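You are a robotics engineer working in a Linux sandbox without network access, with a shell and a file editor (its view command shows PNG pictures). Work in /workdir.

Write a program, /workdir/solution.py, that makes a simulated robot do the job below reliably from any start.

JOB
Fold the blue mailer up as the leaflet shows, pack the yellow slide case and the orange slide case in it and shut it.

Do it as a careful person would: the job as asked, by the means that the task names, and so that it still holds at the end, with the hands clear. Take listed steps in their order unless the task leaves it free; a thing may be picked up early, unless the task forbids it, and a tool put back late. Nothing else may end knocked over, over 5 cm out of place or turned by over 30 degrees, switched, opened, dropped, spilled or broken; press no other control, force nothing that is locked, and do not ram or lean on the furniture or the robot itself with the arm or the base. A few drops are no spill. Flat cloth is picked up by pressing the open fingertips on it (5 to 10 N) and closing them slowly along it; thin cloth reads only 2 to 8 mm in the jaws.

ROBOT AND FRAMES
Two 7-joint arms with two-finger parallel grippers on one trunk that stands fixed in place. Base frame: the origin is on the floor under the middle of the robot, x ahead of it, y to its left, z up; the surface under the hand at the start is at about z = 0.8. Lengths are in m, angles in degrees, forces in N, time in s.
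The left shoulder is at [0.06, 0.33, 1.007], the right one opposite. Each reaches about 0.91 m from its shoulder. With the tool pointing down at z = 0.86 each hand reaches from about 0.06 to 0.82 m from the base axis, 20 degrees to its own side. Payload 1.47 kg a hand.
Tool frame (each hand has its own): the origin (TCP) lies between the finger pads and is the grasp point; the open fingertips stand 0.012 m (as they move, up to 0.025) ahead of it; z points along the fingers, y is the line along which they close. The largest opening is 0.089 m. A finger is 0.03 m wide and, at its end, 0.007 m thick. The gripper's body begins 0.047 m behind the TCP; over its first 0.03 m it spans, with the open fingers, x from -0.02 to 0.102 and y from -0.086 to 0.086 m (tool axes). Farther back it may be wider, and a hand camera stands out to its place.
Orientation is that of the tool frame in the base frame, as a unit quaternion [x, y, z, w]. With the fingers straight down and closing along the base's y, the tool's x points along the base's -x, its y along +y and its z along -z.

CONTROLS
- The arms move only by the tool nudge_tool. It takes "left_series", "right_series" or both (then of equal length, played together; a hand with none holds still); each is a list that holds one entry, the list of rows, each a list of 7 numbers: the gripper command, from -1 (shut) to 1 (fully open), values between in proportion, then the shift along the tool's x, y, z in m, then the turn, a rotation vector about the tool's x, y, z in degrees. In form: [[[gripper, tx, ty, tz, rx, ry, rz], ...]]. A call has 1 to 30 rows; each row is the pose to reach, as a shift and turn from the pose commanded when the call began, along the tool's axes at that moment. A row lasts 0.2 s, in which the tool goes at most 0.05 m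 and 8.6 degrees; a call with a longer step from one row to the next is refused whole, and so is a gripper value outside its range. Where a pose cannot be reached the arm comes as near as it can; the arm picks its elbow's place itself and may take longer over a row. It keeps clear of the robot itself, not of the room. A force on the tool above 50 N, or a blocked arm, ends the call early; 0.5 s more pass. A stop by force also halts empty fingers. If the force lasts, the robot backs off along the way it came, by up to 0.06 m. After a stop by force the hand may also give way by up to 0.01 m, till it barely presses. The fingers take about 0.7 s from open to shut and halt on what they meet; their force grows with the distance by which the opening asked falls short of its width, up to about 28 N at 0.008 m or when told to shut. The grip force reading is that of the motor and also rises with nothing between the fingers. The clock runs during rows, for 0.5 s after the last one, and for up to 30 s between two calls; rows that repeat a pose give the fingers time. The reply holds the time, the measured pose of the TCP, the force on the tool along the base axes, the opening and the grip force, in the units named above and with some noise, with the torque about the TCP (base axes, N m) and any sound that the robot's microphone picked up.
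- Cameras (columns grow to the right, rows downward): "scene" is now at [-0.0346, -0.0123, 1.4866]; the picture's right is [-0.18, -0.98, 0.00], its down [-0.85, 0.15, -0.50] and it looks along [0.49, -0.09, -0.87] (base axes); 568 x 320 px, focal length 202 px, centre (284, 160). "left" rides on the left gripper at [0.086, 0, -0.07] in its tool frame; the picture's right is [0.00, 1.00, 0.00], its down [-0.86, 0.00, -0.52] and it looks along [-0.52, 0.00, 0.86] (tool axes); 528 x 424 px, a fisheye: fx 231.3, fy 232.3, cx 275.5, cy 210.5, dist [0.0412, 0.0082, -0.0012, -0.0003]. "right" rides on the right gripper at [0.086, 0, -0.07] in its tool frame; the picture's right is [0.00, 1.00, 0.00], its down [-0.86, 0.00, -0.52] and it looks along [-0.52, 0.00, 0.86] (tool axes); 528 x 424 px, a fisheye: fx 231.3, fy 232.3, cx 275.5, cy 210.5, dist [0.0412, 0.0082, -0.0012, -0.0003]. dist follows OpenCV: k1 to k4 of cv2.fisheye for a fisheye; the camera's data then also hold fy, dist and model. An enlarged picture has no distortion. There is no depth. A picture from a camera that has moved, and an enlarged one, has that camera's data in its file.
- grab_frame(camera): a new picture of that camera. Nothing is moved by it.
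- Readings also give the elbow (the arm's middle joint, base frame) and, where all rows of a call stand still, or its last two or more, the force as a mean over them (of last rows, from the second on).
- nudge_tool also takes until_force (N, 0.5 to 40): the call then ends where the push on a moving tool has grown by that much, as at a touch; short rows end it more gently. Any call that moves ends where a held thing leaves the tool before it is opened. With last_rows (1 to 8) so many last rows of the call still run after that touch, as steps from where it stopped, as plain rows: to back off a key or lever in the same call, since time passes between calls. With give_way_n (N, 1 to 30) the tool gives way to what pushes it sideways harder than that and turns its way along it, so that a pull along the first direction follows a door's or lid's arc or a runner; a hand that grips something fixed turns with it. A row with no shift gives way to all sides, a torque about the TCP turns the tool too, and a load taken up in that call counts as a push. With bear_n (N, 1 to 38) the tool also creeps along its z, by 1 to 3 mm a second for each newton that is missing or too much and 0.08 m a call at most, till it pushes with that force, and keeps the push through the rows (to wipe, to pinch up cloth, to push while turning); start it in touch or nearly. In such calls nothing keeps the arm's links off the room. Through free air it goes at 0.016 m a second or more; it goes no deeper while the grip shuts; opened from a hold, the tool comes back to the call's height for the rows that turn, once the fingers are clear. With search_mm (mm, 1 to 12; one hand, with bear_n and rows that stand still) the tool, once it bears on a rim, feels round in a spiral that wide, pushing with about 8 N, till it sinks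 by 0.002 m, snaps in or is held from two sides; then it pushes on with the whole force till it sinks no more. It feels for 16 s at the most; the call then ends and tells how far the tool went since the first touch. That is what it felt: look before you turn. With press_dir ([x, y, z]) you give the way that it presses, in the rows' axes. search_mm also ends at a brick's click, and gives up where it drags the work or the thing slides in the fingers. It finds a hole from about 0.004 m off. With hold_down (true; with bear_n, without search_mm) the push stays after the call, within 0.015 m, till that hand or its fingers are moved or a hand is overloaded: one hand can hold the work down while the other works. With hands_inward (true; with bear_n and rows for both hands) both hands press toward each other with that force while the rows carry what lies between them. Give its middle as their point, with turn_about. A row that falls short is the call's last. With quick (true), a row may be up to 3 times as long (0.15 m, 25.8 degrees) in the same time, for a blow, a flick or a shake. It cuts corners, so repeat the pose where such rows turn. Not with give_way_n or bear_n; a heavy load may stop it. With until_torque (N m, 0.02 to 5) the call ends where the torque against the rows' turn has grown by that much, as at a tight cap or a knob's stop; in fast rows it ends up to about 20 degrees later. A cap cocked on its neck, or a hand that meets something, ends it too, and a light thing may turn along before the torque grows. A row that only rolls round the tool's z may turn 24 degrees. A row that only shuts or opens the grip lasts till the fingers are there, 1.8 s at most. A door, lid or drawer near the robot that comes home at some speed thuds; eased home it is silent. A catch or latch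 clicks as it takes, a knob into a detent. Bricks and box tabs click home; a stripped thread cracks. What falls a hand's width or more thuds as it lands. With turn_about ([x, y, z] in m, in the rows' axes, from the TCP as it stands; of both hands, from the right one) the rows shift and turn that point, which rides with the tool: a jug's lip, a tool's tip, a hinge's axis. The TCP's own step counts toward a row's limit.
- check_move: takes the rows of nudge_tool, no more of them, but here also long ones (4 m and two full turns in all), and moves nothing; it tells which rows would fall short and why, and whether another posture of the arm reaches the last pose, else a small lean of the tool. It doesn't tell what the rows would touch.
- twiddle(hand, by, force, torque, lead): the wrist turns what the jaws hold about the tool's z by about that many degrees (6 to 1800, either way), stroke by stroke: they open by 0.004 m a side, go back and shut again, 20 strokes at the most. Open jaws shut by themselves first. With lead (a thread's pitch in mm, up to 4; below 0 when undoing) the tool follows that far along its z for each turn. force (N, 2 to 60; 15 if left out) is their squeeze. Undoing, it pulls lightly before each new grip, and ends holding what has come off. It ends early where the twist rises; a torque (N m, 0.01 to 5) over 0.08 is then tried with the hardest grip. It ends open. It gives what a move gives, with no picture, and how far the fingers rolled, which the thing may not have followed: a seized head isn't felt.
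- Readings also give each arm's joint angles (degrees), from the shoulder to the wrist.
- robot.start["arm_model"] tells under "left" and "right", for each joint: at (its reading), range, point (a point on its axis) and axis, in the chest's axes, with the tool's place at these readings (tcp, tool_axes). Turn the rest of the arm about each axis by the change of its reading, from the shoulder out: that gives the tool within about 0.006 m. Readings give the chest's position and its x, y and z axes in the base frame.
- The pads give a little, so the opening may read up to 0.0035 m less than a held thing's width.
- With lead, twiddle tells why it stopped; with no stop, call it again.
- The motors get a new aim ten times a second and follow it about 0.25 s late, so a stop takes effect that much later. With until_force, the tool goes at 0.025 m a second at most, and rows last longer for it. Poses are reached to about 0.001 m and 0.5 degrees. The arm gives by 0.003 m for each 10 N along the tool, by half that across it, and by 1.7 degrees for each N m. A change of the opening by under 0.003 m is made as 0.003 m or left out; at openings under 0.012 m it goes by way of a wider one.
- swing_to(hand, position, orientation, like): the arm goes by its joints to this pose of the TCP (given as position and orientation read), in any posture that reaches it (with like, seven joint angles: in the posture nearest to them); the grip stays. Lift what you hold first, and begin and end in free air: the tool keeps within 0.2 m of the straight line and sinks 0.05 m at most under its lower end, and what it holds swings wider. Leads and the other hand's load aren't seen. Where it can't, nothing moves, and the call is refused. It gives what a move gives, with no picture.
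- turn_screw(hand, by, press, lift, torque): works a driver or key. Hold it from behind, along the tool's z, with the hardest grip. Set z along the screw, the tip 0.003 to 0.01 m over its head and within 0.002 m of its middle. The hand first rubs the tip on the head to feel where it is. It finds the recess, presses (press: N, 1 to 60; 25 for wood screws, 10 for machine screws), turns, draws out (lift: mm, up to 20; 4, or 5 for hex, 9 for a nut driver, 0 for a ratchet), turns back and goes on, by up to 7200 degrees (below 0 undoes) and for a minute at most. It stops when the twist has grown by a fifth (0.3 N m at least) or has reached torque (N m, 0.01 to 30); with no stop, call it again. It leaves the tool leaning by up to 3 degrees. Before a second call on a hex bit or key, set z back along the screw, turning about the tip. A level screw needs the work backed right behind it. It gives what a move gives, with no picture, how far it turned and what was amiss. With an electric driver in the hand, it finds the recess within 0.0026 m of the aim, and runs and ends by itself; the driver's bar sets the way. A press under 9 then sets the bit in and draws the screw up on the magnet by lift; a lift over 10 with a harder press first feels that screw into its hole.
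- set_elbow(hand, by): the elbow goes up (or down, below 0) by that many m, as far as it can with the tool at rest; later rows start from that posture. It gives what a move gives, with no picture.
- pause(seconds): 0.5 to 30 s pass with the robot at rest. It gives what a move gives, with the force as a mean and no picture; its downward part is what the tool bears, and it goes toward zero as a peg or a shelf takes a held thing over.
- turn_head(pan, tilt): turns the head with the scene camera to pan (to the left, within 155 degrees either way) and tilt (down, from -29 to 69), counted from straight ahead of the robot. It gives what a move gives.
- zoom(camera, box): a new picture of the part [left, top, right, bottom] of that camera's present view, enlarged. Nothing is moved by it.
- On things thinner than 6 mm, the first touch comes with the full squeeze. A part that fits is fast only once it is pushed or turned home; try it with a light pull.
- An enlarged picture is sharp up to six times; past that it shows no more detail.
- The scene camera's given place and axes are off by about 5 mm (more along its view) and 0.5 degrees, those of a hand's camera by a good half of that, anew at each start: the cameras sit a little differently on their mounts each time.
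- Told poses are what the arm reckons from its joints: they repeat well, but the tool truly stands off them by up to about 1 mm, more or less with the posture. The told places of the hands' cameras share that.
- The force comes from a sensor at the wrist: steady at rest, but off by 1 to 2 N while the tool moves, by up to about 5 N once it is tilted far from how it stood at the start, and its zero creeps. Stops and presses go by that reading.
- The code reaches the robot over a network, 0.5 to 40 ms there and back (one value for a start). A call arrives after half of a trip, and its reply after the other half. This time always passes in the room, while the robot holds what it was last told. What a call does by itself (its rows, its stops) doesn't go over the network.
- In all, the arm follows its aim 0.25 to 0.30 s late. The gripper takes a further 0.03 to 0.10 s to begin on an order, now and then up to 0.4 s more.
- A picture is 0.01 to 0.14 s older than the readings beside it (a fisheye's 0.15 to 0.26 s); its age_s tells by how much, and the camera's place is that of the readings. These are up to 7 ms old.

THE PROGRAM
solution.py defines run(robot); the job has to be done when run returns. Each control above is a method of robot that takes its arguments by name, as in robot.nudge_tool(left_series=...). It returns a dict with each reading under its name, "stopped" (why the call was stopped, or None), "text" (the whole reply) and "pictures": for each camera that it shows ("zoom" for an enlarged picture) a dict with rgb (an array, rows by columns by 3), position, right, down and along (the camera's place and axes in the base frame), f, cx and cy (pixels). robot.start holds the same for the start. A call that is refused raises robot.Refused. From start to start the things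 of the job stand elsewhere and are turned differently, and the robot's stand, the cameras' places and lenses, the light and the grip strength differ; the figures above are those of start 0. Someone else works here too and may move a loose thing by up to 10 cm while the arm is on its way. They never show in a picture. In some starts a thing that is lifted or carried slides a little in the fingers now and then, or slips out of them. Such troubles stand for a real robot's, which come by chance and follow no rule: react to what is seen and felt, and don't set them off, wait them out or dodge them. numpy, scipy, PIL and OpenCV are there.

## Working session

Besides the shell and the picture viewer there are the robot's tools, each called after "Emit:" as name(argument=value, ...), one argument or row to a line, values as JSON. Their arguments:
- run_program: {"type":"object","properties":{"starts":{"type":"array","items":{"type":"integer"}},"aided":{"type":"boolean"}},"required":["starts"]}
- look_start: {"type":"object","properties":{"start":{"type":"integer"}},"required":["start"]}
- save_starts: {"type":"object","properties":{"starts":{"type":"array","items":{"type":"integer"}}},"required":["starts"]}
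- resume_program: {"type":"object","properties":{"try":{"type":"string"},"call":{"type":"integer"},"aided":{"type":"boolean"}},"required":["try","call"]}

Start 0 reads:
t: 0.0
left_position: [0.3866, 0.064, 1.1209]
left_orientation: [-0.001, 1.0, 0.0, 0.0]
left_force: [0.0, 0.0, 0.1]
left_ft_torque: [-0.01, 0.0, 0.0]
left_finger_gap: 0.0889
left_grip_force: 0.1
left_joint angles: [36.7, -10.2, 2.2, 102.6, 0.4, 87.6, -141.1]
left_elbow: [0.0589, 0.3279, 1.305]
right_position: [0.375, -0.2717, 1.1305]
right_orientation: [0.0, 1.0, 0.001, 0.0]
right_force: [0.0, 0.0, 0.0]
right_ft_torque: [0.01, 0.0, 0.01]
right_finger_gap: 0.0889
right_grip_force: 0.1
right_joint angles: [76.4, -44.3, -38.9, 115.2, -26.5, 100.7, -138.9]
right_elbow: [0.0511, -0.5079, 1.2451]
chest position: [-0.0, -0.0001, 1.007]
chest axes: [[1.0, 0.0004, 0.0], [-0.0004, 1.0, 0.0], [0.0, 0.0, 1.0]]
head pan, tilt: [-10.3, 59.9]
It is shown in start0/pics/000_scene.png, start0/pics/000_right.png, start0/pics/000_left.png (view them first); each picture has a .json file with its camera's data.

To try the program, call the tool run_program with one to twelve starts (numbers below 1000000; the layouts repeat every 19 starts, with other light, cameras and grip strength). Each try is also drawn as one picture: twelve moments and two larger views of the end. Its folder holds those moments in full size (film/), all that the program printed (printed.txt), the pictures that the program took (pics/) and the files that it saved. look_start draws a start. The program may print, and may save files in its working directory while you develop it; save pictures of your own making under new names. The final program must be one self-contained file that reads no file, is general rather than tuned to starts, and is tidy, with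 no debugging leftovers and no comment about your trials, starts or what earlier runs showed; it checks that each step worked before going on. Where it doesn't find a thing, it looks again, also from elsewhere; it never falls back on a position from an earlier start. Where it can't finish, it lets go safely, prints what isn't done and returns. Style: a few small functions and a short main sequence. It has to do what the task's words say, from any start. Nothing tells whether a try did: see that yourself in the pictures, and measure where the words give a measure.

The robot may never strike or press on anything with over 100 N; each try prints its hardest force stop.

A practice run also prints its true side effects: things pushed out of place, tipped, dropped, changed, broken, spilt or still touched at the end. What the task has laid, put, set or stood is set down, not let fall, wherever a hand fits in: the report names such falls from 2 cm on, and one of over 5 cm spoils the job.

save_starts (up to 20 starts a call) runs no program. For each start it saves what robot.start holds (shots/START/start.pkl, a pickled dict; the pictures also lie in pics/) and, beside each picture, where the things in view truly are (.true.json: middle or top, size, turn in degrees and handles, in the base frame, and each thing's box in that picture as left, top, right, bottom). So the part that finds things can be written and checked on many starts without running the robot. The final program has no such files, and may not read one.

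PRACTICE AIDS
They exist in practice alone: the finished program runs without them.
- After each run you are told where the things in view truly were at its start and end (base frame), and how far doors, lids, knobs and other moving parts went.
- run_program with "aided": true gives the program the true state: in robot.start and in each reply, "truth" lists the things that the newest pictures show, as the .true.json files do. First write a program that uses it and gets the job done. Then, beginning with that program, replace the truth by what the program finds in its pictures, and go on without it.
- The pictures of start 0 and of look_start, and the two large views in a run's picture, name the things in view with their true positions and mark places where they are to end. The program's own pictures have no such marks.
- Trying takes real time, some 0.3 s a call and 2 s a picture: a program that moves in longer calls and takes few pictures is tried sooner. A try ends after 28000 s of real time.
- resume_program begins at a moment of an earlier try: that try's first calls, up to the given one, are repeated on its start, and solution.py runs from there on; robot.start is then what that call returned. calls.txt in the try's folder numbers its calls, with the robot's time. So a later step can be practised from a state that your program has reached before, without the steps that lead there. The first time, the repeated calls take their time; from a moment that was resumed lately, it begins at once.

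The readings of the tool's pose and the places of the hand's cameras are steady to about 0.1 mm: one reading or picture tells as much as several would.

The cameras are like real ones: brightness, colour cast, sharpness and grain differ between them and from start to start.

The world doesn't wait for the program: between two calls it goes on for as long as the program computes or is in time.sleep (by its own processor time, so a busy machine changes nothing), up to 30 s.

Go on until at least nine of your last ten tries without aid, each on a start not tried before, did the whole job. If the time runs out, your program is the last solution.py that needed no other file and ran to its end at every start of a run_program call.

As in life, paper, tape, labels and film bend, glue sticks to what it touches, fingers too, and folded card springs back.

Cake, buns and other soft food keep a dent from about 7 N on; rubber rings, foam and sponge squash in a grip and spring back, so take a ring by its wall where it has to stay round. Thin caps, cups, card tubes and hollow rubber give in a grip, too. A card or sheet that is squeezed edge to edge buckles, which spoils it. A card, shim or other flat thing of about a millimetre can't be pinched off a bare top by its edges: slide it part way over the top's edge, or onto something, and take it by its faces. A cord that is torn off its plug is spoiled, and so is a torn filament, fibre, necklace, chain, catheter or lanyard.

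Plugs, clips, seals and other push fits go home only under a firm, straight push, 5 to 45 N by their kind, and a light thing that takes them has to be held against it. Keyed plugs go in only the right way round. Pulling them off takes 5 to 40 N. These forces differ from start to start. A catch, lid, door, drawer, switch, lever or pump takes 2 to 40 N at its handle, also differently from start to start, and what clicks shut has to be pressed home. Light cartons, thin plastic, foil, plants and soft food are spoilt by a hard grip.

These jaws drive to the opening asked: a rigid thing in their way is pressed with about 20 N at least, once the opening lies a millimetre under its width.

```bash
cd /workdir; ls -laR . | head -50; for f in start0/pics/*.json; do echo $f; cat $f; echo; done; nproc; free -g; python3 --version
```

```text
.:
total 16
drwxr-xr-x  4 agent agent 4096 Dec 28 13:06 .
drwxr-xr-x 22 root  root  4096 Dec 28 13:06 ..
drwxr-xr-x  2 agent agent 4096 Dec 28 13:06 pics
drwxr-xr-x  3 agent agent 4096 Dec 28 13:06 start0

./pics:
total 8
drwxr-xr-x 2 agent agent 4096 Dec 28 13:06 .
drwxr-xr-x 4 agent agent 4096 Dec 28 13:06 ..

./start0:
total 12
drwxr-xr-x 3 agent agent 4096 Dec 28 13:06 .
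drwxr-xr-x 4 agent agent 4096 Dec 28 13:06 ..
drwxr-xr-x 2 agent agent 4096 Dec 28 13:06 pics

./start0/pics:
total 972
drwxr-xr-x 2 agent agent   4096 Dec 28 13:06 .
drwxr-xr-x 3 agent agent   4096 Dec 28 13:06 ..
-rw-r--r-- 1 agent agent    268 Jan  1  1970 000_left.json
-rw-r--r-- 1 agent agent 337226 Jan  1  1970 000_left.png
-rw-r--r-- 1 agent agent    275 Jan  1  1970 000_right.json
-rw-r--r-- 1 agent agent 354199 Jan  1  1970 000_right.png
-rw-r--r-- 1 agent agent    200 Jan  1  1970 000_scene.json
-rw-r--r-- 1 agent agent 276217 Jan  1  1970 000_scene.png
start0/pics/000_left.json
{"position": [0.2992, 0.0645, 1.19], "right": [0.0004, 1.0, -0.0009], "down": [0.856, 0.0001, 0.5171], "along": [0.5171, -0.001, -0.856], "f": 231.3, "cx": 275.5, "cy": 210.5, "fy": 232.3, "dist": [0.0412, 0.0082, -0.0012, -0.0003], "model": "fisheye", "age_s": 0.176}
start0/pics/000_right.json
{"position": [0.2882, -0.2718, 1.2006], "right": [0.0014, 1.0, -0.0001], "down": [0.8561, -0.0012, 0.5169], "along": [0.5169, -0.0009, -0.8561], "f": 231.3, "cx": 275.5, "cy": 210.5, "fy": 232.3, "dist": [0.0412, 0.0082, -0.0012, -0.0003], "model": "fisheye", "age_s": 0.208}
start0/pics/000_scene.json
{"position": [-0.0346, -0.0123, 1.4866], "right": [-0.1782, -0.984, 0.0], "down": [-0.8514, 0.1542, -0.5013], "along": [0.4932, -0.0893, -0.8653], "f": 202.5, "cx": 284.0, "cy": 160.0, "age_s": 0.069}
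2
               total        used        free      shared  buff/cache   available
Mem:               3           0           3           0           0           3
Swap:              0           0           0
Python 3.13.15
```

View /workdir/start0/pics/000_scene.png

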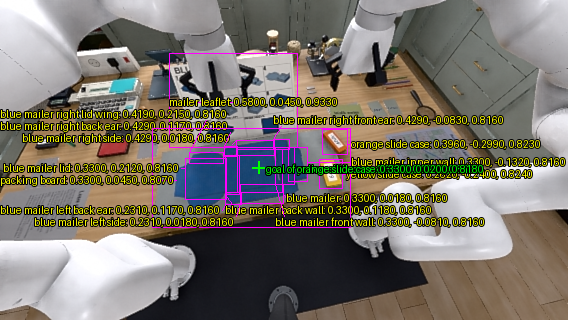

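View /workdir/start0/pics/000_right.png

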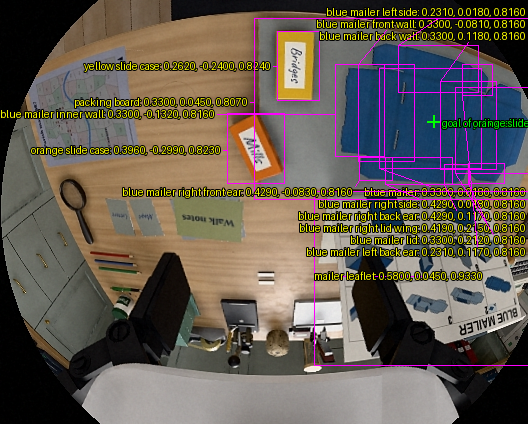

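View /workdir/start0/pics/000_left.png

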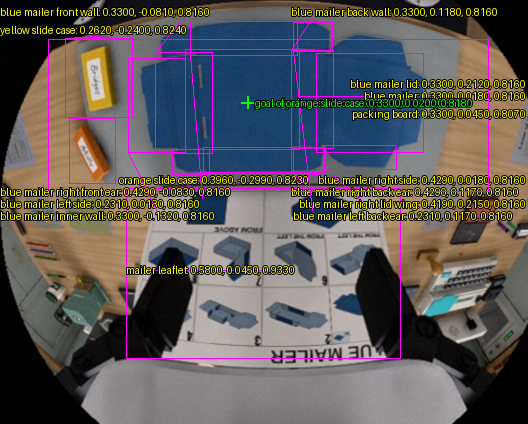

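Emit:
save_starts(
  starts=[0,1,2,3,4,5,6,7,8,9,10,11,12,13,14,15,16,17,18],
)

```text
shots/0: start.pkl, pics/000_scene.true.json, pics/000_right.true.json, pics/000_left.true.json
shots/1: start.pkl, pics/000_scene.true.json, pics/000_right.true.json, pics/000_left.true.json
shots/2: start.pkl, pics/000_scene.true.json, pics/000_right.true.json, pics/000_left.true.json
shots/3: start.pkl, pics/000_scene.true.json, pics/000_right.true.json, pics/000_left.true.json
shots/4: start.pkl, pics/000_scene.true.json, pics/000_right.true.json, pics/000_left.true.json
shots/5: start.pkl, pics/000_scene.true.json, pics/000_right.true.json, pics/000_left.true.json
shots/6: start.pkl, pics/000_scene.true.json, pics/000_right.true.json, pics/000_left.true.json
shots/7: start.pkl, pics/000_scene.true.json, pics/000_right.true.json, pics/000_left.true.json
shots/8: start.pkl, pics/000_scene.true.json, pics/000_right.true.json, pics/000_left.true.json
shots/9: start.pkl, pics/000_scene.true.json, pics/000_right.true.json, pics/000_left.true.json
shots/10: start.pkl, pics/000_scene.true.json, pics/000_right.true.json, pics/000_left.true.json
shots/11: start.pkl, pics/000_scene.true.json, pics/000_right.true.json, pics/000_left.true.json
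shots/12: start.pkl, pics/000_scene.true.json, pics/000_right.true.json, pics/000_left.true.json
shots/13: start.pkl, pics/000_scene.true.json, pics/000_right.true.json, pics/000_left.true.json
shots/14: start.pkl, pics/000_scene.true.json, pics/000_right.true.json, pics/000_left.true.json
shots/15: start.pkl, pics/000_scene.true.json, pics/000_right.true.json, pics/000_left.true.json
shots/16: start.pkl, pics/000_scene.true.json, pics/000_right.true.json, pics/000_left.true.json
shots/17: start.pkl, pics/000_scene.true.json, pics/000_right.true.json, pics/000_left.true.json
shots/18: start.pkl, pics/000_scene.true.json, pics/000_right.true.json, pics/000_left.true.json
```

Emit:
look_start(
  start=1,
)

```text
t: 0.0
left_position: [0.3576, 0.1601, 1.1043]
left_orientation: [-0.001, 1.0, 0.001, -0.001]
left_force: [0.2, 0.0, 0.0]
left_ft_torque: [0.0, 0.03, 0.0]
left_finger_gap: 0.0888
left_grip_force: 0.1
left_joint angles: [60.9, -28.5, -22.9, 118.7, -10.7, 88.0, -139.0]
left_elbow: [0.031, 0.4249, 1.288]
right_position: [0.433, -0.1636, 1.05]
right_orientation: [0.0, 1.0, 0.0, 0.0]
right_force: [0.0, 0.0, 0.1]
right_ft_torque: [0.0, 0.01, 0.0]
right_finger_gap: 0.0888
right_grip_force: 0.0
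right_joint angles: [72.9, -19.3, -41.8, 117.3, -13.0, 77.6, -144.4]
right_elbow: [0.076, -0.3978, 1.2958]
chest position: [-0.0001, -0.0002, 1.0069]
chest axes: [[1.0, 0.0, 0.0], [0.0, 1.0, 0.0], [0.0, 0.0, 1.0]]
head pan, tilt: [11.1, 59.7]
pictures: runs/002_start1/pics/000_scene.png, runs/002_start1/pics/000_right.png, runs/002_start1/pics/000_left.png
```

```bash
cd /workdir; python3 -c "
import json,pickle
d=json.load(open('shots/0/pics/000_left.true.json'))
print(type(d))
for t in (d if isinstance(d,list) else d.items()): print(t)
s=pickle.load(open('shots/0/start.pkl','rb'))
for k,v in s.items():
    if k!='pictures': print(k,':',v)
for k,v in s['pictures'].items(): print(k,{a:(b if a!='rgb' else b.shape) for a,b in v.items()})
"; pip list 2>/dev/null
```

```text
<class 'dict'>
('time_s', 0.0)
('things', [{'name': 'blue mailer', 'centre': [0.33, 0.018, 0.816], 'size': [0.153, 0.153, 0.003], 'yaw': 0.0, 'tilt': 0, 'foot_top_z': [0.815, 0.818], 'box': [185, 49, 299, 149]}, {'name': 'yellow slide case', 'centre': [0.262, -0.24, 0.824], 'size': [0.104, 0.055, 0.018], 'yaw': 0.0, 'tilt': 0, 'foot_top_z': [0.815, 0.833], 'box': [65, 38, 132, 117]}, {'name': 'blue mailer inside', 'top': [0.33, 0.02, 0.818], 'size': [0.126, 0.116], 'yaw': 0.0}, {'name': 'orange slide case', 'centre': [0.396, -0.299, 0.823], 'size': [0.104, 0.055, 0.018], 'yaw': 24.0, 'tilt': 18, 'foot_top_z': [0.8, 0.846], 'box': [69, 118, 115, 183]}, {'name': 'mailer leaflet', 'centre': [0.58, 0.045, 0.933], 'size': [0.42, 0.193, 0.265], 'yaw': -90.0, 'tilt': 0, 'foot_top_z': [0.8, 1.065], 'box': [126, 188, 400, 358]}, {'name': 'blue mailer right side', 'centre': [0.429, 0.018, 0.816], 'moves': 'turns', 'axis': [0.0, -1.0, 0.0], 'pivot': [0.406, 0.018, 0.816], 'now': -0.0, 'shut_open': [90.0, 0.0], 'box':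 [203, 147, 293, 172]}, {'name': 'blue mailer right back ear', 'centre': [0.429, 0.117, 0.816], 'handles': [[0.425, 0.136, 0.816]], 'moves': 'turns', 'axis': [1.0, 0.0, 0.0], 'pivot': [0.43, 0.092, 0.816], 'now': 0.0, 'shut_open': [90.0, 0.0], 'box': [291, 148, 324, 172]}, {'name': 'blue mailer back wall', 'centre': [0.33, 0.118, 0.816], 'moves': 'turns', 'axis': [1.0, 0.0, 0.0], 'pivot': [0.33, 0.095, 0.816], 'now': -0.0, 'shut_open': [90.0, 0.0], 'box': [291, 50, 333, 148]}, {'name': 'packing board', 'centre': [0.33, 0.045, 0.807], 'size': [0.68, 0.29, 0.015], 'yaw': -90.0, 'tilt': 0, 'foot_top_z': [0.8, 0.815], 'box': [48, 39, 488, 191]}, {'name': 'blue mailer right front ear', 'centre': [0.429, -0.083, 0.816], 'handles': [[0.425, -0.106, 0.816]], 'moves': 'turns', 'axis': [-1.0, 0.0, 0.0], 'pivot': [0.43, -0.055, 0.816], 'now': -0.0, 'shut_open': [90.0, 0.0], 'box': [172, 149, 209, 174]}, {'name': 'blue mailer right lid wing', 'centre': [0.419, 0.215, 0.816], 'handles': [[0.431, 0.225, 0.816]], 'moves': 'turns', 'axis': [0.0, -1.0, 0.0], 'pivot': [0.402, 0.212, 0.816], 'now': 0.0, 'shut_open': [90.0, 0.0], 'box': [325, 145, 396, 169]}, {'name': 'blue mailer front wall', 'centre': [0.33, -0.081, 0.816], 'moves': 'turns', 'axis': [-1.0, 0.0, 0.0], 'pivot': [0.33, -0.058, 0.816], 'now': -0.0, 'shut_open': [90.0, 0.0], 'box': [155, 52, 212, 153]}, {'name': 'blue mailer lid', 'centre': [0.33, 0.212, 0.816], 'moves': 'turns', 'axis': [1.0, 0.0, 0.0], 'pivot': [0.33, 0.14, 0.816], 'now': 0.0, 'shut_open': [90.0, 0.0], 'box': [316, 53, 423, 152]}, {'name': 'blue mailer left side', 'centre': [0.231, 0.018, 0.816], 'moves': 'turns', 'axis': [0.0, 1.0, 0.0], 'pivot': [0.253, 0.018, 0.816], 'now': -0.0, 'shut_open': [90.0, 0.0], 'box': [190, 21, 297, 55]}, {'name': 'blue mailer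 left back ear', 'centre': [0.231, 0.117, 0.816], 'handles': [[0.24, 0.136, 0.816]], 'moves': 'turns', 'axis': [1.0, 0.0, 0.0], 'pivot': [0.23, 0.092, 0.816], 'now': 0.0, 'shut_open': [90.0, 0.0], 'box': [293, 22, 332, 51]}, {'name': 'blue mailer inner wall', 'centre': [0.33, -0.132, 0.816], 'handles': [[0.33, -0.146, 0.816]], 'moves': 'turns', 'axis': [-1.0, 0.0, 0.0], 'pivot': [0.33, -0.11, 0.816], 'now': 0.0, 'shut_open': [90.0, 0.0], 'box': [128, 58, 185, 152]}])
stopped : None
text : t: 0.0
left_position: [0.3866, 0.064, 1.1209]
left_orientation: [-0.001, 1.0, 0.0, 0.0]
left_force: [0.0, 0.0, 0.1]
left_ft_torque: [-0.01, 0.0, 0.0]
left_finger_gap: 0.0889
left_grip_force: 0.1
left_joint angles: [36.7, -10.2, 2.2, 102.6, 0.4, 87.6, -141.1]
left_elbow: [0.0589, 0.3279, 1.305]
right_position: [0.375, -0.2717, 1.1305]
right_orientation: [0.0, 1.0, 0.001, 0.0]
right_force: [0.0, 0.0, 0.0]
right_ft_torque: [0.01, 0.0, 0.01]
right_finger_gap: 0.0889
right_grip_force: 0.1
right_joint angles: [76.4, -44.3, -38.9, 115.2, -26.5, 100.7, -138.9]
right_elbow: [0.0511, -0.5079, 1.2451]
chest position: [-0.0, -0.0001, 1.007]
chest axes: [[1.0, 0.0004, 0.0], [-0.0004, 1.0, 0.0], [0.0, 0.0, 1.0]]
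head pan, tilt: [-10.3, 59.9]
t : 0.0
left_position : [0.3866, 0.064, 1.1209]
left_orientation : [-0.001, 1.0, 0.0, 0.0]
left_force : [0.0, 0.0, 0.1]
left_ft_torque : [-0.01, 0.0, 0.0]
left_finger_gap : 0.0889
left_grip_force : 0.1
left_joint angles : [36.7, -10.2, 2.2, 102.6, 0.4, 87.6, -141.1]
left_elbow : [0.0589, 0.3279, 1.305]
right_position : [0.375, -0.2717, 1.1305]
right_orientation : [0.0, 1.0, 0.001, 0.0]
right_force : [0.0, 0.0, 0.0]
right_ft_torque : [0.01, 0.0, 0.01]
right_finger_gap : 0.0889
right_grip_force : 0.1
right_joint angles : [76.4, -44.3, -38.9, 115.2, -26.5, 100.7, -138.9]
right_elbow : [0.0511, -0.5079, 1.2451]
chest position : [-0.0, -0.0001, 1.007]
chest axes : [[1.0, 0.0004, 0.0], [-0.0004, 1.0, 0.0], [0.0, 0.0, 1.0]]
head pan, tilt : [-10.3, 59.9]
arm_model : {'left': {'at': [36.69, -10.17, 2.2, 102.6, 0.38, 87.59, -141.11], 'range': [[-175.0, 175.0], [-116.0, 118.0], [-175.0, 175.0], [-3.0, 181.0], [-175.0, 175.0], [-95.0, 178.0], [-175.0, 175.0]], 'point': [[0.06, 0.33, 0.0], [0.06, 0.33, 0.0], [0.0185, 0.3609, 0.2884], [0.0587, 0.3284, 0.2977], [0.3275, 0.1113, 0.3605], [0.3275, 0.1113, 0.3605], [0.3866, 0.0637, 0.2635]], 'axis': [[0.0, 0.0, -1.0], [0.5975, 0.8019, 0.0], [0.1416, -0.1055, -0.9843], [0.6274, 0.7787, 0.0068], [-0.7781, 0.6266, 0.0425], [0.6272, 0.7788, 0.0001], [0.0003, -0.0003, 1.0]], 'slides': [False, False, False, False, False, False, False], 'tcp': [0.3866, 0.0638, 0.1137], 'tool_axes': [[-1.0, -0.0008, 0.0003], [-0.0008, 1.0, 0.0003], [-0.0003, 0.0003, -1.0]]}, 'right': {'at': [76.38, -44.32, -38.92, 115.2, -26.47, 100.74, -138.94], 'range': [[-175.0, 175.0], [-116.0, 118.0], [-175.0, 175.0], [-3.0, 181.0], [-175.0, 175.0], [-95.0, 178.0], [-175.0, 175.0]], 'point': [[0.06, -0.33, 0.0], [0.06, -0.33, 0.0], [0.0118, -0.5289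, 0.2096], [0.0507, -0.5083, 0.2382], [0.3175, -0.3221, 0.3704], [0.3175, -0.3221, 0.3704], [0.3748, -0.2721, 0.2735]], 'axis': [[0.0, 0.0, 1.0], [-0.9719, 0.2355, 0.0], [-0.1645, -0.679, 0.7155], [-0.6503, 0.6201, 0.4389], [0.7411, 0.6447, 0.1872], [-0.6565, 0.7543, 0.0011], [-0.0001, 0.0014, -1.0]], 'slides': [False, False, False, False, False, False, False], 'tcp': [0.3748, -0.2719, 0.1237], 'tool_axes': [[-1.0, 0.0005, 0.0001], [0.0005, 1.0, 0.0014], [-0.0001, 0.0014, -1.0]]}}
scene {'position': array([-0.0346, -0.0123,  1.4866]), 'right': array([-0.1782, -0.984 ,  0.    ]), 'down': array([-0.8514,  0.1542, -0.5013]), 'along': array([ 0.4932, -0.0893, -0.8653]), 'f': 202.5, 'cx': 284.0, 'cy': 160.0, 'age_s': 0.069, 'rgb': (320, 568, 3)}
right {'position': array([ 0.2882, -0.2718,  1.2006]), 'right': array([ 1.4e-03,  1.0e+00, -1.0e-04]), 'down': array([ 0.8561, -0.0012,  0.5169]), 'along': array([ 0.5169, -0.0009, -0.8561]), 'f': 231.3, 'cx': 275.5, 'cy': 210.5, 'fy': 232.3, 'dist': array([ 0.0412,  0.0082, -0.0012, -0.0003]), 'model': 'fisheye', 'age_s': 0.208, 'rgb': (424, 528, 3)}
left {'position': array([0.2992, 0.0645, 1.19  ]), 'right': array([ 4.e-04,  1.e+00, -9.e-04]), 'down': array([8.560e-01, 1.000e-04, 5.171e-01]), 'along': array([ 0.5171, -0.001 , -0.856 ]), 'f': 231.3, 'cx': 275.5, 'cy': 210.5, 'fy': 232.3, 'dist': array([ 0.0412,  0.0082, -0.0012, -0.0003]), 'model': 'fisheye', 'age_s': 0.176, 'rgb': (424, 528, 3)}
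```

View /workdir/shots/1/pics/000_scene.png

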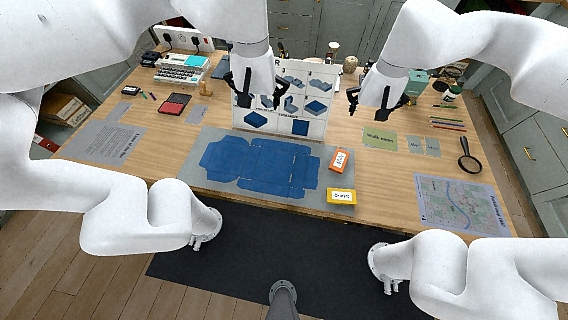

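```bash
cd /workdir; cat > tab.py <<'E'
import json,glob,pickle
for s in range(19):
    th={}
    for c in ['scene','left','right']:
        d=json.load(open(f'shots/{s}/pics/000_{c}.true.json'))
        for t in d['things']: th[t['name']]=t
    print('start',s)
    for n in ['blue mailer','packing board','yellow slide case','orange slide case','mailer leaflet']:
        t=th.get(n)
        if t: print('   ',n,t['centre'],t['size'],t['yaw'],t['tilt'],t['foot_top_z'])
    if s in (0,1):
        for n,t in sorted(th.items()): print({k:v for k,v in t.items() if k!='box'})
    print('   others',[n for n in th if 'mailer' not in n and 'case' not in n and 'board' not in n])
E
python3 tab.py
python3 -c "
from PIL import Image
ims=[Image.open(f'shots/{s}/pics/000_scene.png').crop((100,20,468,260)) for s in range(19)]
W=Image.new('RGB',(368*5,240*4))
for i,m in enumerate(ims): W.paste(m,((i%5)*368,(i//5)*240))
W.save('pics/mont.png')
"
```

```text
start 0
    blue mailer [0.33, 0.018, 0.816] [0.153, 0.153, 0.003] 0.0 0 [0.815, 0.818]
    packing board [0.33, 0.045, 0.807] [0.68, 0.29, 0.015] -90.0 0 [0.8, 0.815]
    yellow slide case [0.262, -0.24, 0.824] [0.104, 0.055, 0.018] 0.0 0 [0.815, 0.833]
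    orange slide case [0.396, -0.299, 0.823] [0.104, 0.055, 0.018] 24.0 18 [0.8, 0.846]
    mailer leaflet [0.58, 0.045, 0.933] [0.42, 0.193, 0.265] -90.0 0 [0.8, 1.065]
{'name': 'blue mailer', 'centre': [0.33, 0.018, 0.816], 'size': [0.153, 0.153, 0.003], 'yaw': 0.0, 'tilt': 0, 'foot_top_z': [0.815, 0.818]}
{'name': 'blue mailer back wall', 'centre': [0.33, 0.118, 0.816], 'moves': 'turns', 'axis': [1.0, 0.0, 0.0], 'pivot': [0.33, 0.095, 0.816], 'now': -0.0, 'shut_open': [90.0, 0.0]}
{'name': 'blue mailer front wall', 'centre': [0.33, -0.081, 0.816], 'moves': 'turns', 'axis': [-1.0, 0.0, 0.0], 'pivot': [0.33, -0.058, 0.816], 'now': -0.0, 'shut_open': [90.0, 0.0]}
{'name': 'blue mailer inner wall', 'centre': [0.33, -0.132, 0.816], 'handles': [[0.33, -0.146, 0.816]], 'moves': 'turns', 'axis': [-1.0, 0.0, 0.0], 'pivot': [0.33, -0.11, 0.816], 'now': 0.0, 'shut_open': [90.0, 0.0]}
{'name': 'blue mailer inside', 'top': [0.33, 0.02, 0.818], 'size': [0.126, 0.116], 'yaw': 0.0}
{'name': 'blue mailer left back ear', 'centre': [0.231, 0.117, 0.816], 'handles': [[0.24, 0.136, 0.816]], 'moves': 'turns', 'axis': [1.0, 0.0, 0.0], 'pivot': [0.23, 0.092, 0.816], 'now': 0.0, 'shut_open': [90.0, 0.0]}
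{'name': 'blue mailer left side', 'centre': [0.231, 0.018, 0.816], 'moves': 'turns', 'axis': [0.0, 1.0, 0.0], 'pivot': [0.253, 0.018, 0.816], 'now': -0.0, 'shut_open': [90.0, 0.0]}
{'name': 'blue mailer lid', 'centre': [0.33, 0.212, 0.816], 'moves': 'turns', 'axis': [1.0, 0.0, 0.0], 'pivot': [0.33, 0.14, 0.816], 'now': 0.0, 'shut_open': [90.0, 0.0]}
{'name': 'blue mailer right back ear', 'centre': [0.429, 0.117, 0.816], 'handles': [[0.425, 0.136, 0.816]], 'moves': 'turns', 'axis': [1.0, 0.0, 0.0], 'pivot': [0.43, 0.092, 0.816], 'now': 0.0, 'shut_open': [90.0, 0.0]}
{'name': 'blue mailer right front ear', 'centre': [0.429, -0.083, 0.816], 'handles': [[0.425, -0.106, 0.816]], 'moves': 'turns', 'axis': [-1.0, 0.0, 0.0], 'pivot': [0.43, -0.055, 0.816], 'now': -0.0, 'shut_open': [90.0, 0.0]}
{'name': 'blue mailer right lid wing', 'centre': [0.419, 0.215, 0.816], 'handles': [[0.431, 0.225, 0.816]], 'moves': 'turns', 'axis': [0.0, -1.0, 0.0], 'pivot': [0.402, 0.212, 0.816], 'now': 0.0, 'shut_open': [90.0, 0.0]}
{'name': 'blue mailer right side', 'centre': [0.429, 0.018, 0.816], 'moves': 'turns', 'axis': [0.0, -1.0, 0.0], 'pivot': [0.406, 0.018, 0.816], 'now': -0.0, 'shut_open': [90.0, 0.0]}
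{'name': 'mailer leaflet', 'centre': [0.58, 0.045, 0.933], 'size': [0.42, 0.193, 0.265], 'yaw': -90.0, 'tilt': 0, 'foot_top_z': [0.8, 1.065]}
{'name': 'orange slide case', 'centre': [0.396, -0.299, 0.823], 'size': [0.104, 0.055, 0.018], 'yaw': 24.0, 'tilt': 18, 'foot_top_z': [0.8, 0.846]}
{'name': 'packing board', 'centre': [0.33, 0.045, 0.807], 'size': [0.68, 0.29, 0.015], 'yaw': -90.0, 'tilt': 0, 'foot_top_z': [0.8, 0.815]}
{'name': 'yellow slide case', 'centre': [0.262, -0.24, 0.824], 'size': [0.104, 0.055, 0.018], 'yaw': 0.0, 'tilt': 0, 'foot_top_z': [0.815, 0.833]}
   others []
start 1
    blue mailer [0.317, 0.115, 0.816] [0.153, 0.153, 0.003] 0.0 0 [0.815, 0.818]
    packing board [0.317, 0.142, 0.807] [0.68, 0.29, 0.015] -90.0 0 [0.8, 0.815]
    yellow slide case [0.235, -0.147, 0.824] [0.104, 0.055, 0.018] -84.0 0 [0.815, 0.833]
    orange slide case [0.384, -0.133, 0.824] [0.104, 0.055, 0.018] -15.0 0 [0.815, 0.833]
    mailer leaflet [0.58, 0.145, 0.933] [0.42, 0.193, 0.265] -90.0 0 [0.8, 1.065]
{'name': 'blue mailer', 'centre': [0.317, 0.115, 0.816], 'size': [0.153, 0.153, 0.003], 'yaw': 0.0, 'tilt': 0, 'foot_top_z': [0.815, 0.818]}
{'name': 'blue mailer back wall', 'centre': [0.316, 0.214, 0.816], 'moves': 'turns', 'axis': [1.0, 0.0, 0.0], 'pivot': [0.316, 0.192, 0.816], 'now': -0.0, 'shut_open': [90.0, 0.0]}
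{'name': 'blue mailer front wall', 'centre': [0.317, 0.016, 0.816], 'moves': 'turns', 'axis': [-1.0, 0.0, 0.0], 'pivot': [0.317, 0.039, 0.816], 'now': -0.0, 'shut_open': [90.0, 0.0]}
{'name': 'blue mailer inner wall', 'centre': [0.317, -0.036, 0.816], 'handles': [[0.317, -0.05, 0.816]], 'moves': 'turns', 'axis': [-1.0, 0.0, 0.0], 'pivot': [0.317, -0.013, 0.816], 'now': 0.0, 'shut_open': [90.0, 0.0]}
{'name': 'blue mailer inside', 'top': [0.317, 0.117, 0.818], 'size': [0.126, 0.116], 'yaw': 0.0}
{'name': 'blue mailer left side', 'centre': [0.218, 0.115, 0.816], 'moves': 'turns', 'axis': [0.0, 1.0, 0.0], 'pivot': [0.24, 0.115, 0.816], 'now': 0.0, 'shut_open': [90.0, 0.0]}
{'name': 'blue mailer right back ear', 'centre': [0.415, 0.214, 0.816], 'handles': [[0.411, 0.233, 0.816]], 'moves': 'turns', 'axis': [1.0, 0.0, 0.0], 'pivot': [0.416, 0.189, 0.816], 'now': 0.0, 'shut_open': [90.0, 0.0]}
{'name': 'blue mailer right front ear', 'centre': [0.416, 0.014, 0.816], 'handles': [[0.412, -0.009, 0.816]], 'moves': 'turns', 'axis': [-1.0, 0.0, 0.0], 'pivot': [0.417, 0.042, 0.816], 'now': -0.0, 'shut_open': [90.0, 0.0]}
{'name': 'blue mailer right side', 'centre': [0.416, 0.115, 0.816], 'moves': 'turns', 'axis': [0.0, -1.0, 0.0], 'pivot': [0.393, 0.115, 0.816], 'now': 0.0, 'shut_open': [90.0, 0.0]}
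{'name': 'blue mailer wall top', 'centre': [0.317, -0.01, 0.816], 'moves': 'turns', 'axis': [-1.0, 0.0, 0.0], 'pivot': [0.317, -0.006, 0.816], 'now': 0.0, 'shut_open': [90.0, 0.0]}
{'name': 'booklet', 'centre': [0.55, -0.31, 0.801], 'size': [0.148, 0.105, 0.002], 'yaw': -86.0, 'tilt': 0, 'foot_top_z': [0.8, 0.802]}
{'name': 'mailer leaflet', 'centre': [0.58, 0.145, 0.933], 'size': [0.42, 0.193, 0.265], 'yaw': -90.0, 'tilt': 0, 'foot_top_z': [0.8, 1.065]}
{'name': 'orange slide case', 'centre': [0.384, -0.133, 0.824], 'size': [0.104, 0.055, 0.018], 'yaw': -15.0, 'tilt': 0, 'foot_top_z': [0.815, 0.833]}
{'name': 'packing board', 'centre': [0.317, 0.142, 0.807], 'size': [0.68, 0.29, 0.015], 'yaw': -90.0, 'tilt': 0, 'foot_top_z': [0.8, 0.815]}
{'name': 'yellow slide case', 'centre': [0.235, -0.147, 0.824], 'size': [0.104, 0.055, 0.018], 'yaw': -84.0, 'tilt': 0, 'foot_top_z': [0.815, 0.833]}
   others ['booklet']
start 2
    blue mailer [0.473, 0.166, 0.816] [0.153, 0.153, 0.003] 0.0 0 [0.815, 0.818]
    packing board [0.473, 0.193, 0.807] [0.68, 0.29, 0.015] -90.0 0 [0.8, 0.815]
    yellow slide case [0.421, -0.11, 0.824] [0.104, 0.055, 0.018] -92.0 0 [0.815, 0.833]
    orange slide case [0.537, -0.156, 0.822] [0.104, 0.055, 0.018] 51.0 13 [0.8, 0.844]
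   others []
start 3
    blue mailer [0.369, 0.098, 0.816] [0.153, 0.153, 0.003] 0.0 0 [0.815, 0.818]
    packing board [0.369, 0.125, 0.807] [0.68, 0.29, 0.015] -90.0 0 [0.8, 0.815]
    yellow slide case [0.303, -0.161, 0.824] [0.104, 0.055, 0.018] 0.0 0 [0.815, 0.833]
    orange slide case [0.433, -0.189, 0.824] [0.104, 0.055, 0.018] 145.0 0 [0.815, 0.833]
   others []
start 4
    blue mailer [0.38, 0.168, 0.816] [0.153, 0.153, 0.003] 0.0 0 [0.815, 0.818]
    packing board [0.38, 0.195, 0.807] [0.68, 0.29, 0.015] -90.0 0 [0.8, 0.815]
    yellow slide case [0.312, -0.09, 0.824] [0.104, 0.055, 0.018] 0.0 0 [0.815, 0.833]
    orange slide case [0.431, -0.139, 0.824] [0.104, 0.055, 0.018] -63.0 0 [0.815, 0.833]
    mailer leaflet [0.63, 0.195, 0.933] [0.42, 0.193, 0.265] -90.0 0 [0.8, 1.065]
   others []
start 5
    blue mailer [0.32, 0.051, 0.816] [0.153, 0.153, 0.003] 0.0 0 [0.815, 0.818]
    packing board [0.32, 0.078, 0.807] [0.68, 0.29, 0.015] -90.0 0 [0.8, 0.815]
    yellow slide case [0.25, -0.207, 0.824] [0.104, 0.055, 0.018] 0.0 0 [0.815, 0.833]
    orange slide case [0.377, -0.211, 0.824] [0.104, 0.055, 0.018] -22.0 0 [0.815, 0.833]
    mailer leaflet [0.58, 0.095, 0.933] [0.42, 0.193, 0.265] -90.0 0 [0.8, 1.065]
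   others ['booklet']
start 6
    blue mailer [0.38, 0.218, 0.816] [0.153, 0.153, 0.003] 0.0 0 [0.815, 0.818]
    packing board [0.38, 0.245, 0.807] [0.68, 0.29, 0.015] -90.0 0 [0.8, 0.815]
    yellow slide case [0.289, -0.023, 0.824] [0.104, 0.055, 0.018] -89.0 0 [0.815, 0.833]
    orange slide case [0.426, -0.051, 0.824] [0.104, 0.055, 0.018] 2.0 0 [0.815, 0.833]
    mailer leaflet [0.63, 0.245, 0.933] [0.42, 0.193, 0.265] -90.0 0 [0.8, 1.065]
   others []
start 7
    blue mailer [0.33, 0.068, 0.816] [0.153, 0.153, 0.003] 0.0 0 [0.815, 0.818]
    packing board [0.33, 0.095, 0.807] [0.68, 0.29, 0.015] -90.0 0 [0.8, 0.815]
    yellow slide case [0.25, -0.197, 0.824] [0.104, 0.055, 0.018] -95.0 0 [0.815, 0.833]
    orange slide case [0.366, -0.238, 0.824] [0.104, 0.055, 0.018] -99.0 0 [0.815, 0.833]
    mailer leaflet [0.58, 0.095, 0.933] [0.42, 0.193, 0.265] -90.0 0 [0.8, 1.065]
   others []
start 8
    blue mailer [0.38, 0.118, 0.816] [0.153, 0.153, 0.003] 0.0 0 [0.815, 0.818]
    packing board [0.38, 0.145, 0.807] [0.68, 0.29, 0.015] -90.0 0 [0.8, 0.815]
    yellow slide case [0.333, -0.092, 0.824] [0.104, 0.055, 0.018] -1.0 0 [0.815, 0.833]
    orange slide case [0.446, -0.172, 0.824] [0.104, 0.055, 0.018] -172.0 0 [0.815, 0.833]
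   others []
start 9
    blue mailer [0.38, 0.168, 0.816] [0.153, 0.153, 0.003] 0.0 0 [0.815, 0.818]
    packing board [0.38, 0.195, 0.807] [0.68, 0.29, 0.015] -90.0 0 [0.8, 0.815]
    yellow slide case [0.313, -0.122, 0.824] [0.104, 0.055, 0.018] 83.0 0 [0.815, 0.833]
    orange slide case [0.436, -0.152, 0.822] [0.104, 0.055, 0.018] -19.0 18 [0.8, 0.844]
    mailer leaflet [0.63, 0.195, 0.933] [0.42, 0.193, 0.265] -90.0 0 [0.8, 1.065]
   others []
start 10
    blue mailer [0.372, 0.156, 0.816] [0.153, 0.153, 0.003] 1.0 0 [0.815, 0.818]
    packing board [0.372, 0.183, 0.807] [0.68, 0.29, 0.015] -89.0 0 [0.8, 0.815]
    yellow slide case [0.327, -0.12, 0.824] [0.104, 0.055, 0.018] 78.0 0 [0.815, 0.833]
    orange slide case [0.444, -0.101, 0.824] [0.104, 0.055, 0.018] 1.0 0 [0.815, 0.833]
   others []
start 11
    blue mailer [0.326, 0.126, 0.816] [0.153, 0.153, 0.003] 0.0 0 [0.815, 0.818]
    packing board [0.326, 0.152, 0.807] [0.68, 0.29, 0.015] -90.0 0 [0.8, 0.815]
    yellow slide case [0.258, -0.133, 0.824] [0.104, 0.055, 0.018] 0.0 0 [0.815, 0.833]
    orange slide case [0.387, -0.173, 0.824] [0.104, 0.055, 0.018] -47.0 0 [0.815, 0.833]
   others []
start 12
    blue mailer [0.38, 0.168, 0.816] [0.153, 0.153, 0.003] 0.0 0 [0.815, 0.818]
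    packing board [0.38, 0.195, 0.807] [0.68, 0.29, 0.015] -90.0 0 [0.8, 0.815]
    yellow slide case [0.312, -0.09, 0.824] [0.104, 0.055, 0.018] 0.0 0 [0.815, 0.833]
    orange slide case [0.442, -0.124, 0.824] [0.104, 0.055, 0.018] -166.0 0 [0.815, 0.833]
   others []
start 13
    blue mailer [0.43, 0.068, 0.816] [0.153, 0.153, 0.003] 0.0 0 [0.815, 0.818]
    packing board [0.43, 0.095, 0.807] [0.68, 0.29, 0.015] -90.0 0 [0.8, 0.815]
    yellow slide case [0.362, -0.19, 0.824] [0.104, 0.055, 0.018] 0.0 0 [0.815, 0.833]
    orange slide case [0.459, -0.2, 0.824] [0.104, 0.055, 0.018] -95.0 0 [0.815, 0.833]
   others []
start 14
    blue mailer [0.32, 0.041, 0.816] [0.153, 0.153, 0.003] 1.0 0 [0.815, 0.818]
    packing board [0.32, 0.068, 0.807] [0.68, 0.29, 0.015] -89.0 0 [0.8, 0.815]
    yellow slide case [0.251, -0.237, 0.824] [0.104, 0.055, 0.018] 68.0 0 [0.815, 0.833]
    orange slide case [0.391, -0.217, 0.824] [0.104, 0.055, 0.018] 1.0 0 [0.815, 0.833]
    mailer leaflet [0.58, 0.095, 0.933] [0.42, 0.193, 0.265] -90.0 0 [0.8, 1.065]
   others []
start 15
    blue mailer [0.33, 0.118, 0.816] [0.153, 0.153, 0.003] 0.0 0 [0.815, 0.818]
    packing board [0.33, 0.145, 0.807] [0.68, 0.29, 0.015] -90.0 0 [0.8, 0.815]
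    yellow slide case [0.275, -0.132, 0.824] [0.104, 0.055, 0.018] 164.0 0 [0.815, 0.833]
    orange slide case [0.398, -0.14, 0.824] [0.104, 0.055, 0.018] 0.0 0 [0.815, 0.833]
    mailer leaflet [0.595, 0.146, 0.933] [0.42, 0.193, 0.265] -90.0 0 [0.8, 1.065]
   others []
start 16
    blue mailer [0.372, 0.158, 0.816] [0.153, 0.153, 0.003] -1.0 0 [0.815, 0.818]
    packing board [0.372, 0.185, 0.807] [0.68, 0.29, 0.015] -91.0 0 [0.8, 0.815]
    yellow slide case [0.3, -0.1, 0.824] [0.104, 0.055, 0.018] -1.0 0 [0.815, 0.833]
    orange slide case [0.436, -0.101, 0.824] [0.104, 0.055, 0.018] -1.0 0 [0.815, 0.833]
    mailer leaflet [0.63, 0.195, 0.933] [0.42, 0.193, 0.265] -90.0 0 [0.8, 1.065]
   others []
start 17
    blue mailer [0.319, 0.107, 0.816] [0.153, 0.153, 0.003] 0.0 0 [0.815, 0.818]
    packing board [0.319, 0.134, 0.807] [0.68, 0.29, 0.015] -90.0 0 [0.8, 0.815]
    yellow slide case [0.249, -0.151, 0.824] [0.104, 0.055, 0.018] 0.0 0 [0.815, 0.833]
    orange slide case [0.352, -0.203, 0.824] [0.104, 0.055, 0.018] 96.0 0 [0.815, 0.833]
    mailer leaflet [0.58, 0.145, 0.933] [0.42, 0.193, 0.265] -90.0 0 [0.8, 1.065]
   others []
start 18
    blue mailer [0.48, 0.168, 0.816] [0.153, 0.153, 0.003] 0.0 0 [0.815, 0.818]
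    packing board [0.48, 0.195, 0.807] [0.68, 0.29, 0.015] -90.0 0 [0.8, 0.815]
    yellow slide case [0.425, -0.156, 0.82] [0.104, 0.055, 0.018] -180.0 25 [0.8, 0.839]
    orange slide case [0.542, -0.073, 0.824] [0.104, 0.055, 0.018] 58.0 0 [0.815, 0.833]
   others []
```

View /workdir/pics/mont.png

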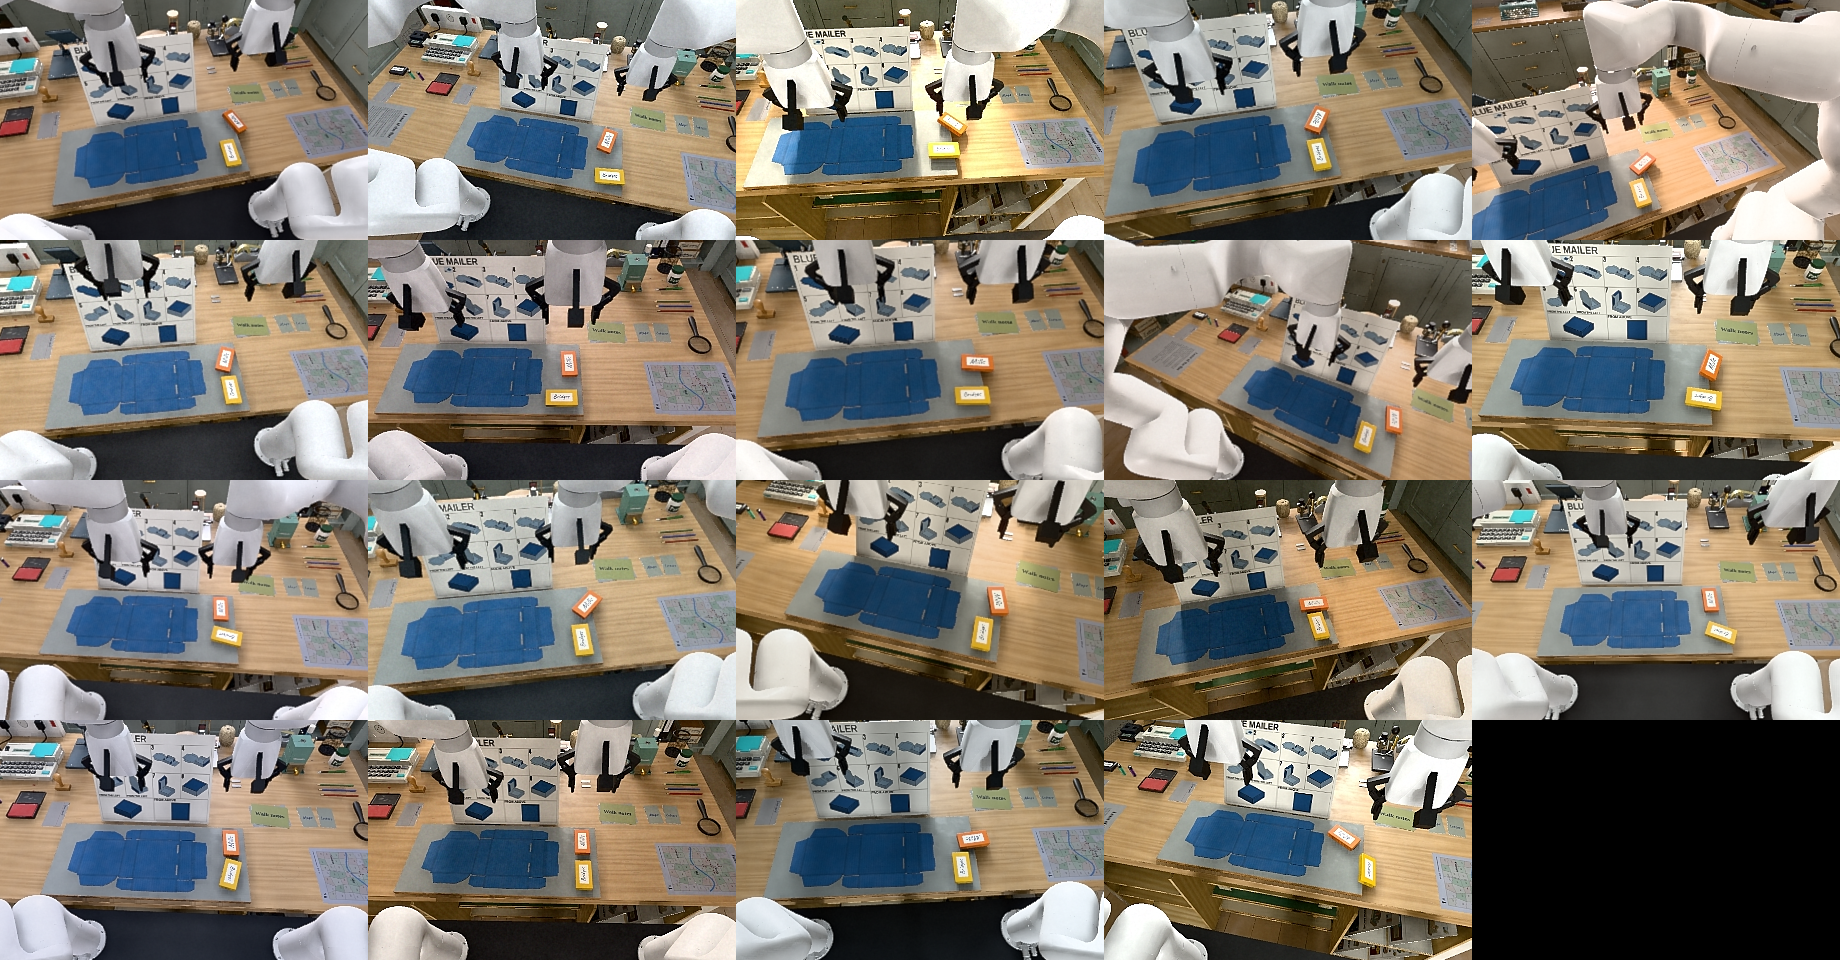

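```bash
cd /workdir; cat > solution.py <<'E'
import numpy as np
from PIL import Image
from scipy.spatial.transform import Rotation as Rot
def run(robot):
    s=robot.start
    for t in s['truth']: print(t)
    r=robot.swing_to(hand='left',position=[0.3,0.42,1.12],orientation=[0,1,0,0])
    print(r['text'])
    r=robot.swing_to(hand='right',position=[0.3,-0.32,1.12],orientation=[0,1,0,0])
    r=robot.turn_head(pan=4,tilt=45)
    r=robot.grab_frame(camera='scene')
    print(r['text'])
    p=r['pictures']['scene']
    def px(P):
        d=np.array(P)-p['position']
        return p['cx']+p['f']*d@p['right']/(d@p['along']), p['cy']+p['f']*d@p['down']/(d@p['along'])
    a=px([0.62,0.27,1.08]); b=px([0.52,-0.18,0.8])
    print(a,b)
    box=[int(a[0]),int(a[1]),int(px([0.62,-0.18,1.08])[0]),int(b[1])]
    robot.zoom(camera='scene',box=box)
    mx=(box[0]+box[2])//2; my=(box[1]+box[3])//2
    for bb in ([box[0],box[1],mx+5,my+5],[mx-5,box[1],box[2],my+5],[box[0],my-15,mx+5,box[3]],[mx-5,my-15,box[2],box[3]]):
        robot.zoom(camera='scene',box=bb)
    a=px([0.47,0.39,0.816]); b=px([0.19,-0.3,0.816])
    robot.zoom(camera='scene',box=[int(px([0.19,0.39,0.816])[0]),int(a[1]),int(b[0]),int(b[1])])
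    r=robot.swing_to(hand='left',position=[0.36,0.05,1.05],orientation=[0,1,0,0])
    r=robot.grab_frame(camera='left')
    print(r['text'])
    robot.zoom(camera='left',box=[100,0,450,220])
    robot.zoom(camera='left',box=[100,0,280,220])
    robot.zoom(camera='left',box=[270,0,450,220])
    robot.zoom(camera='left',box=[130,200,400,400])
E
```

```text
(no output)
```

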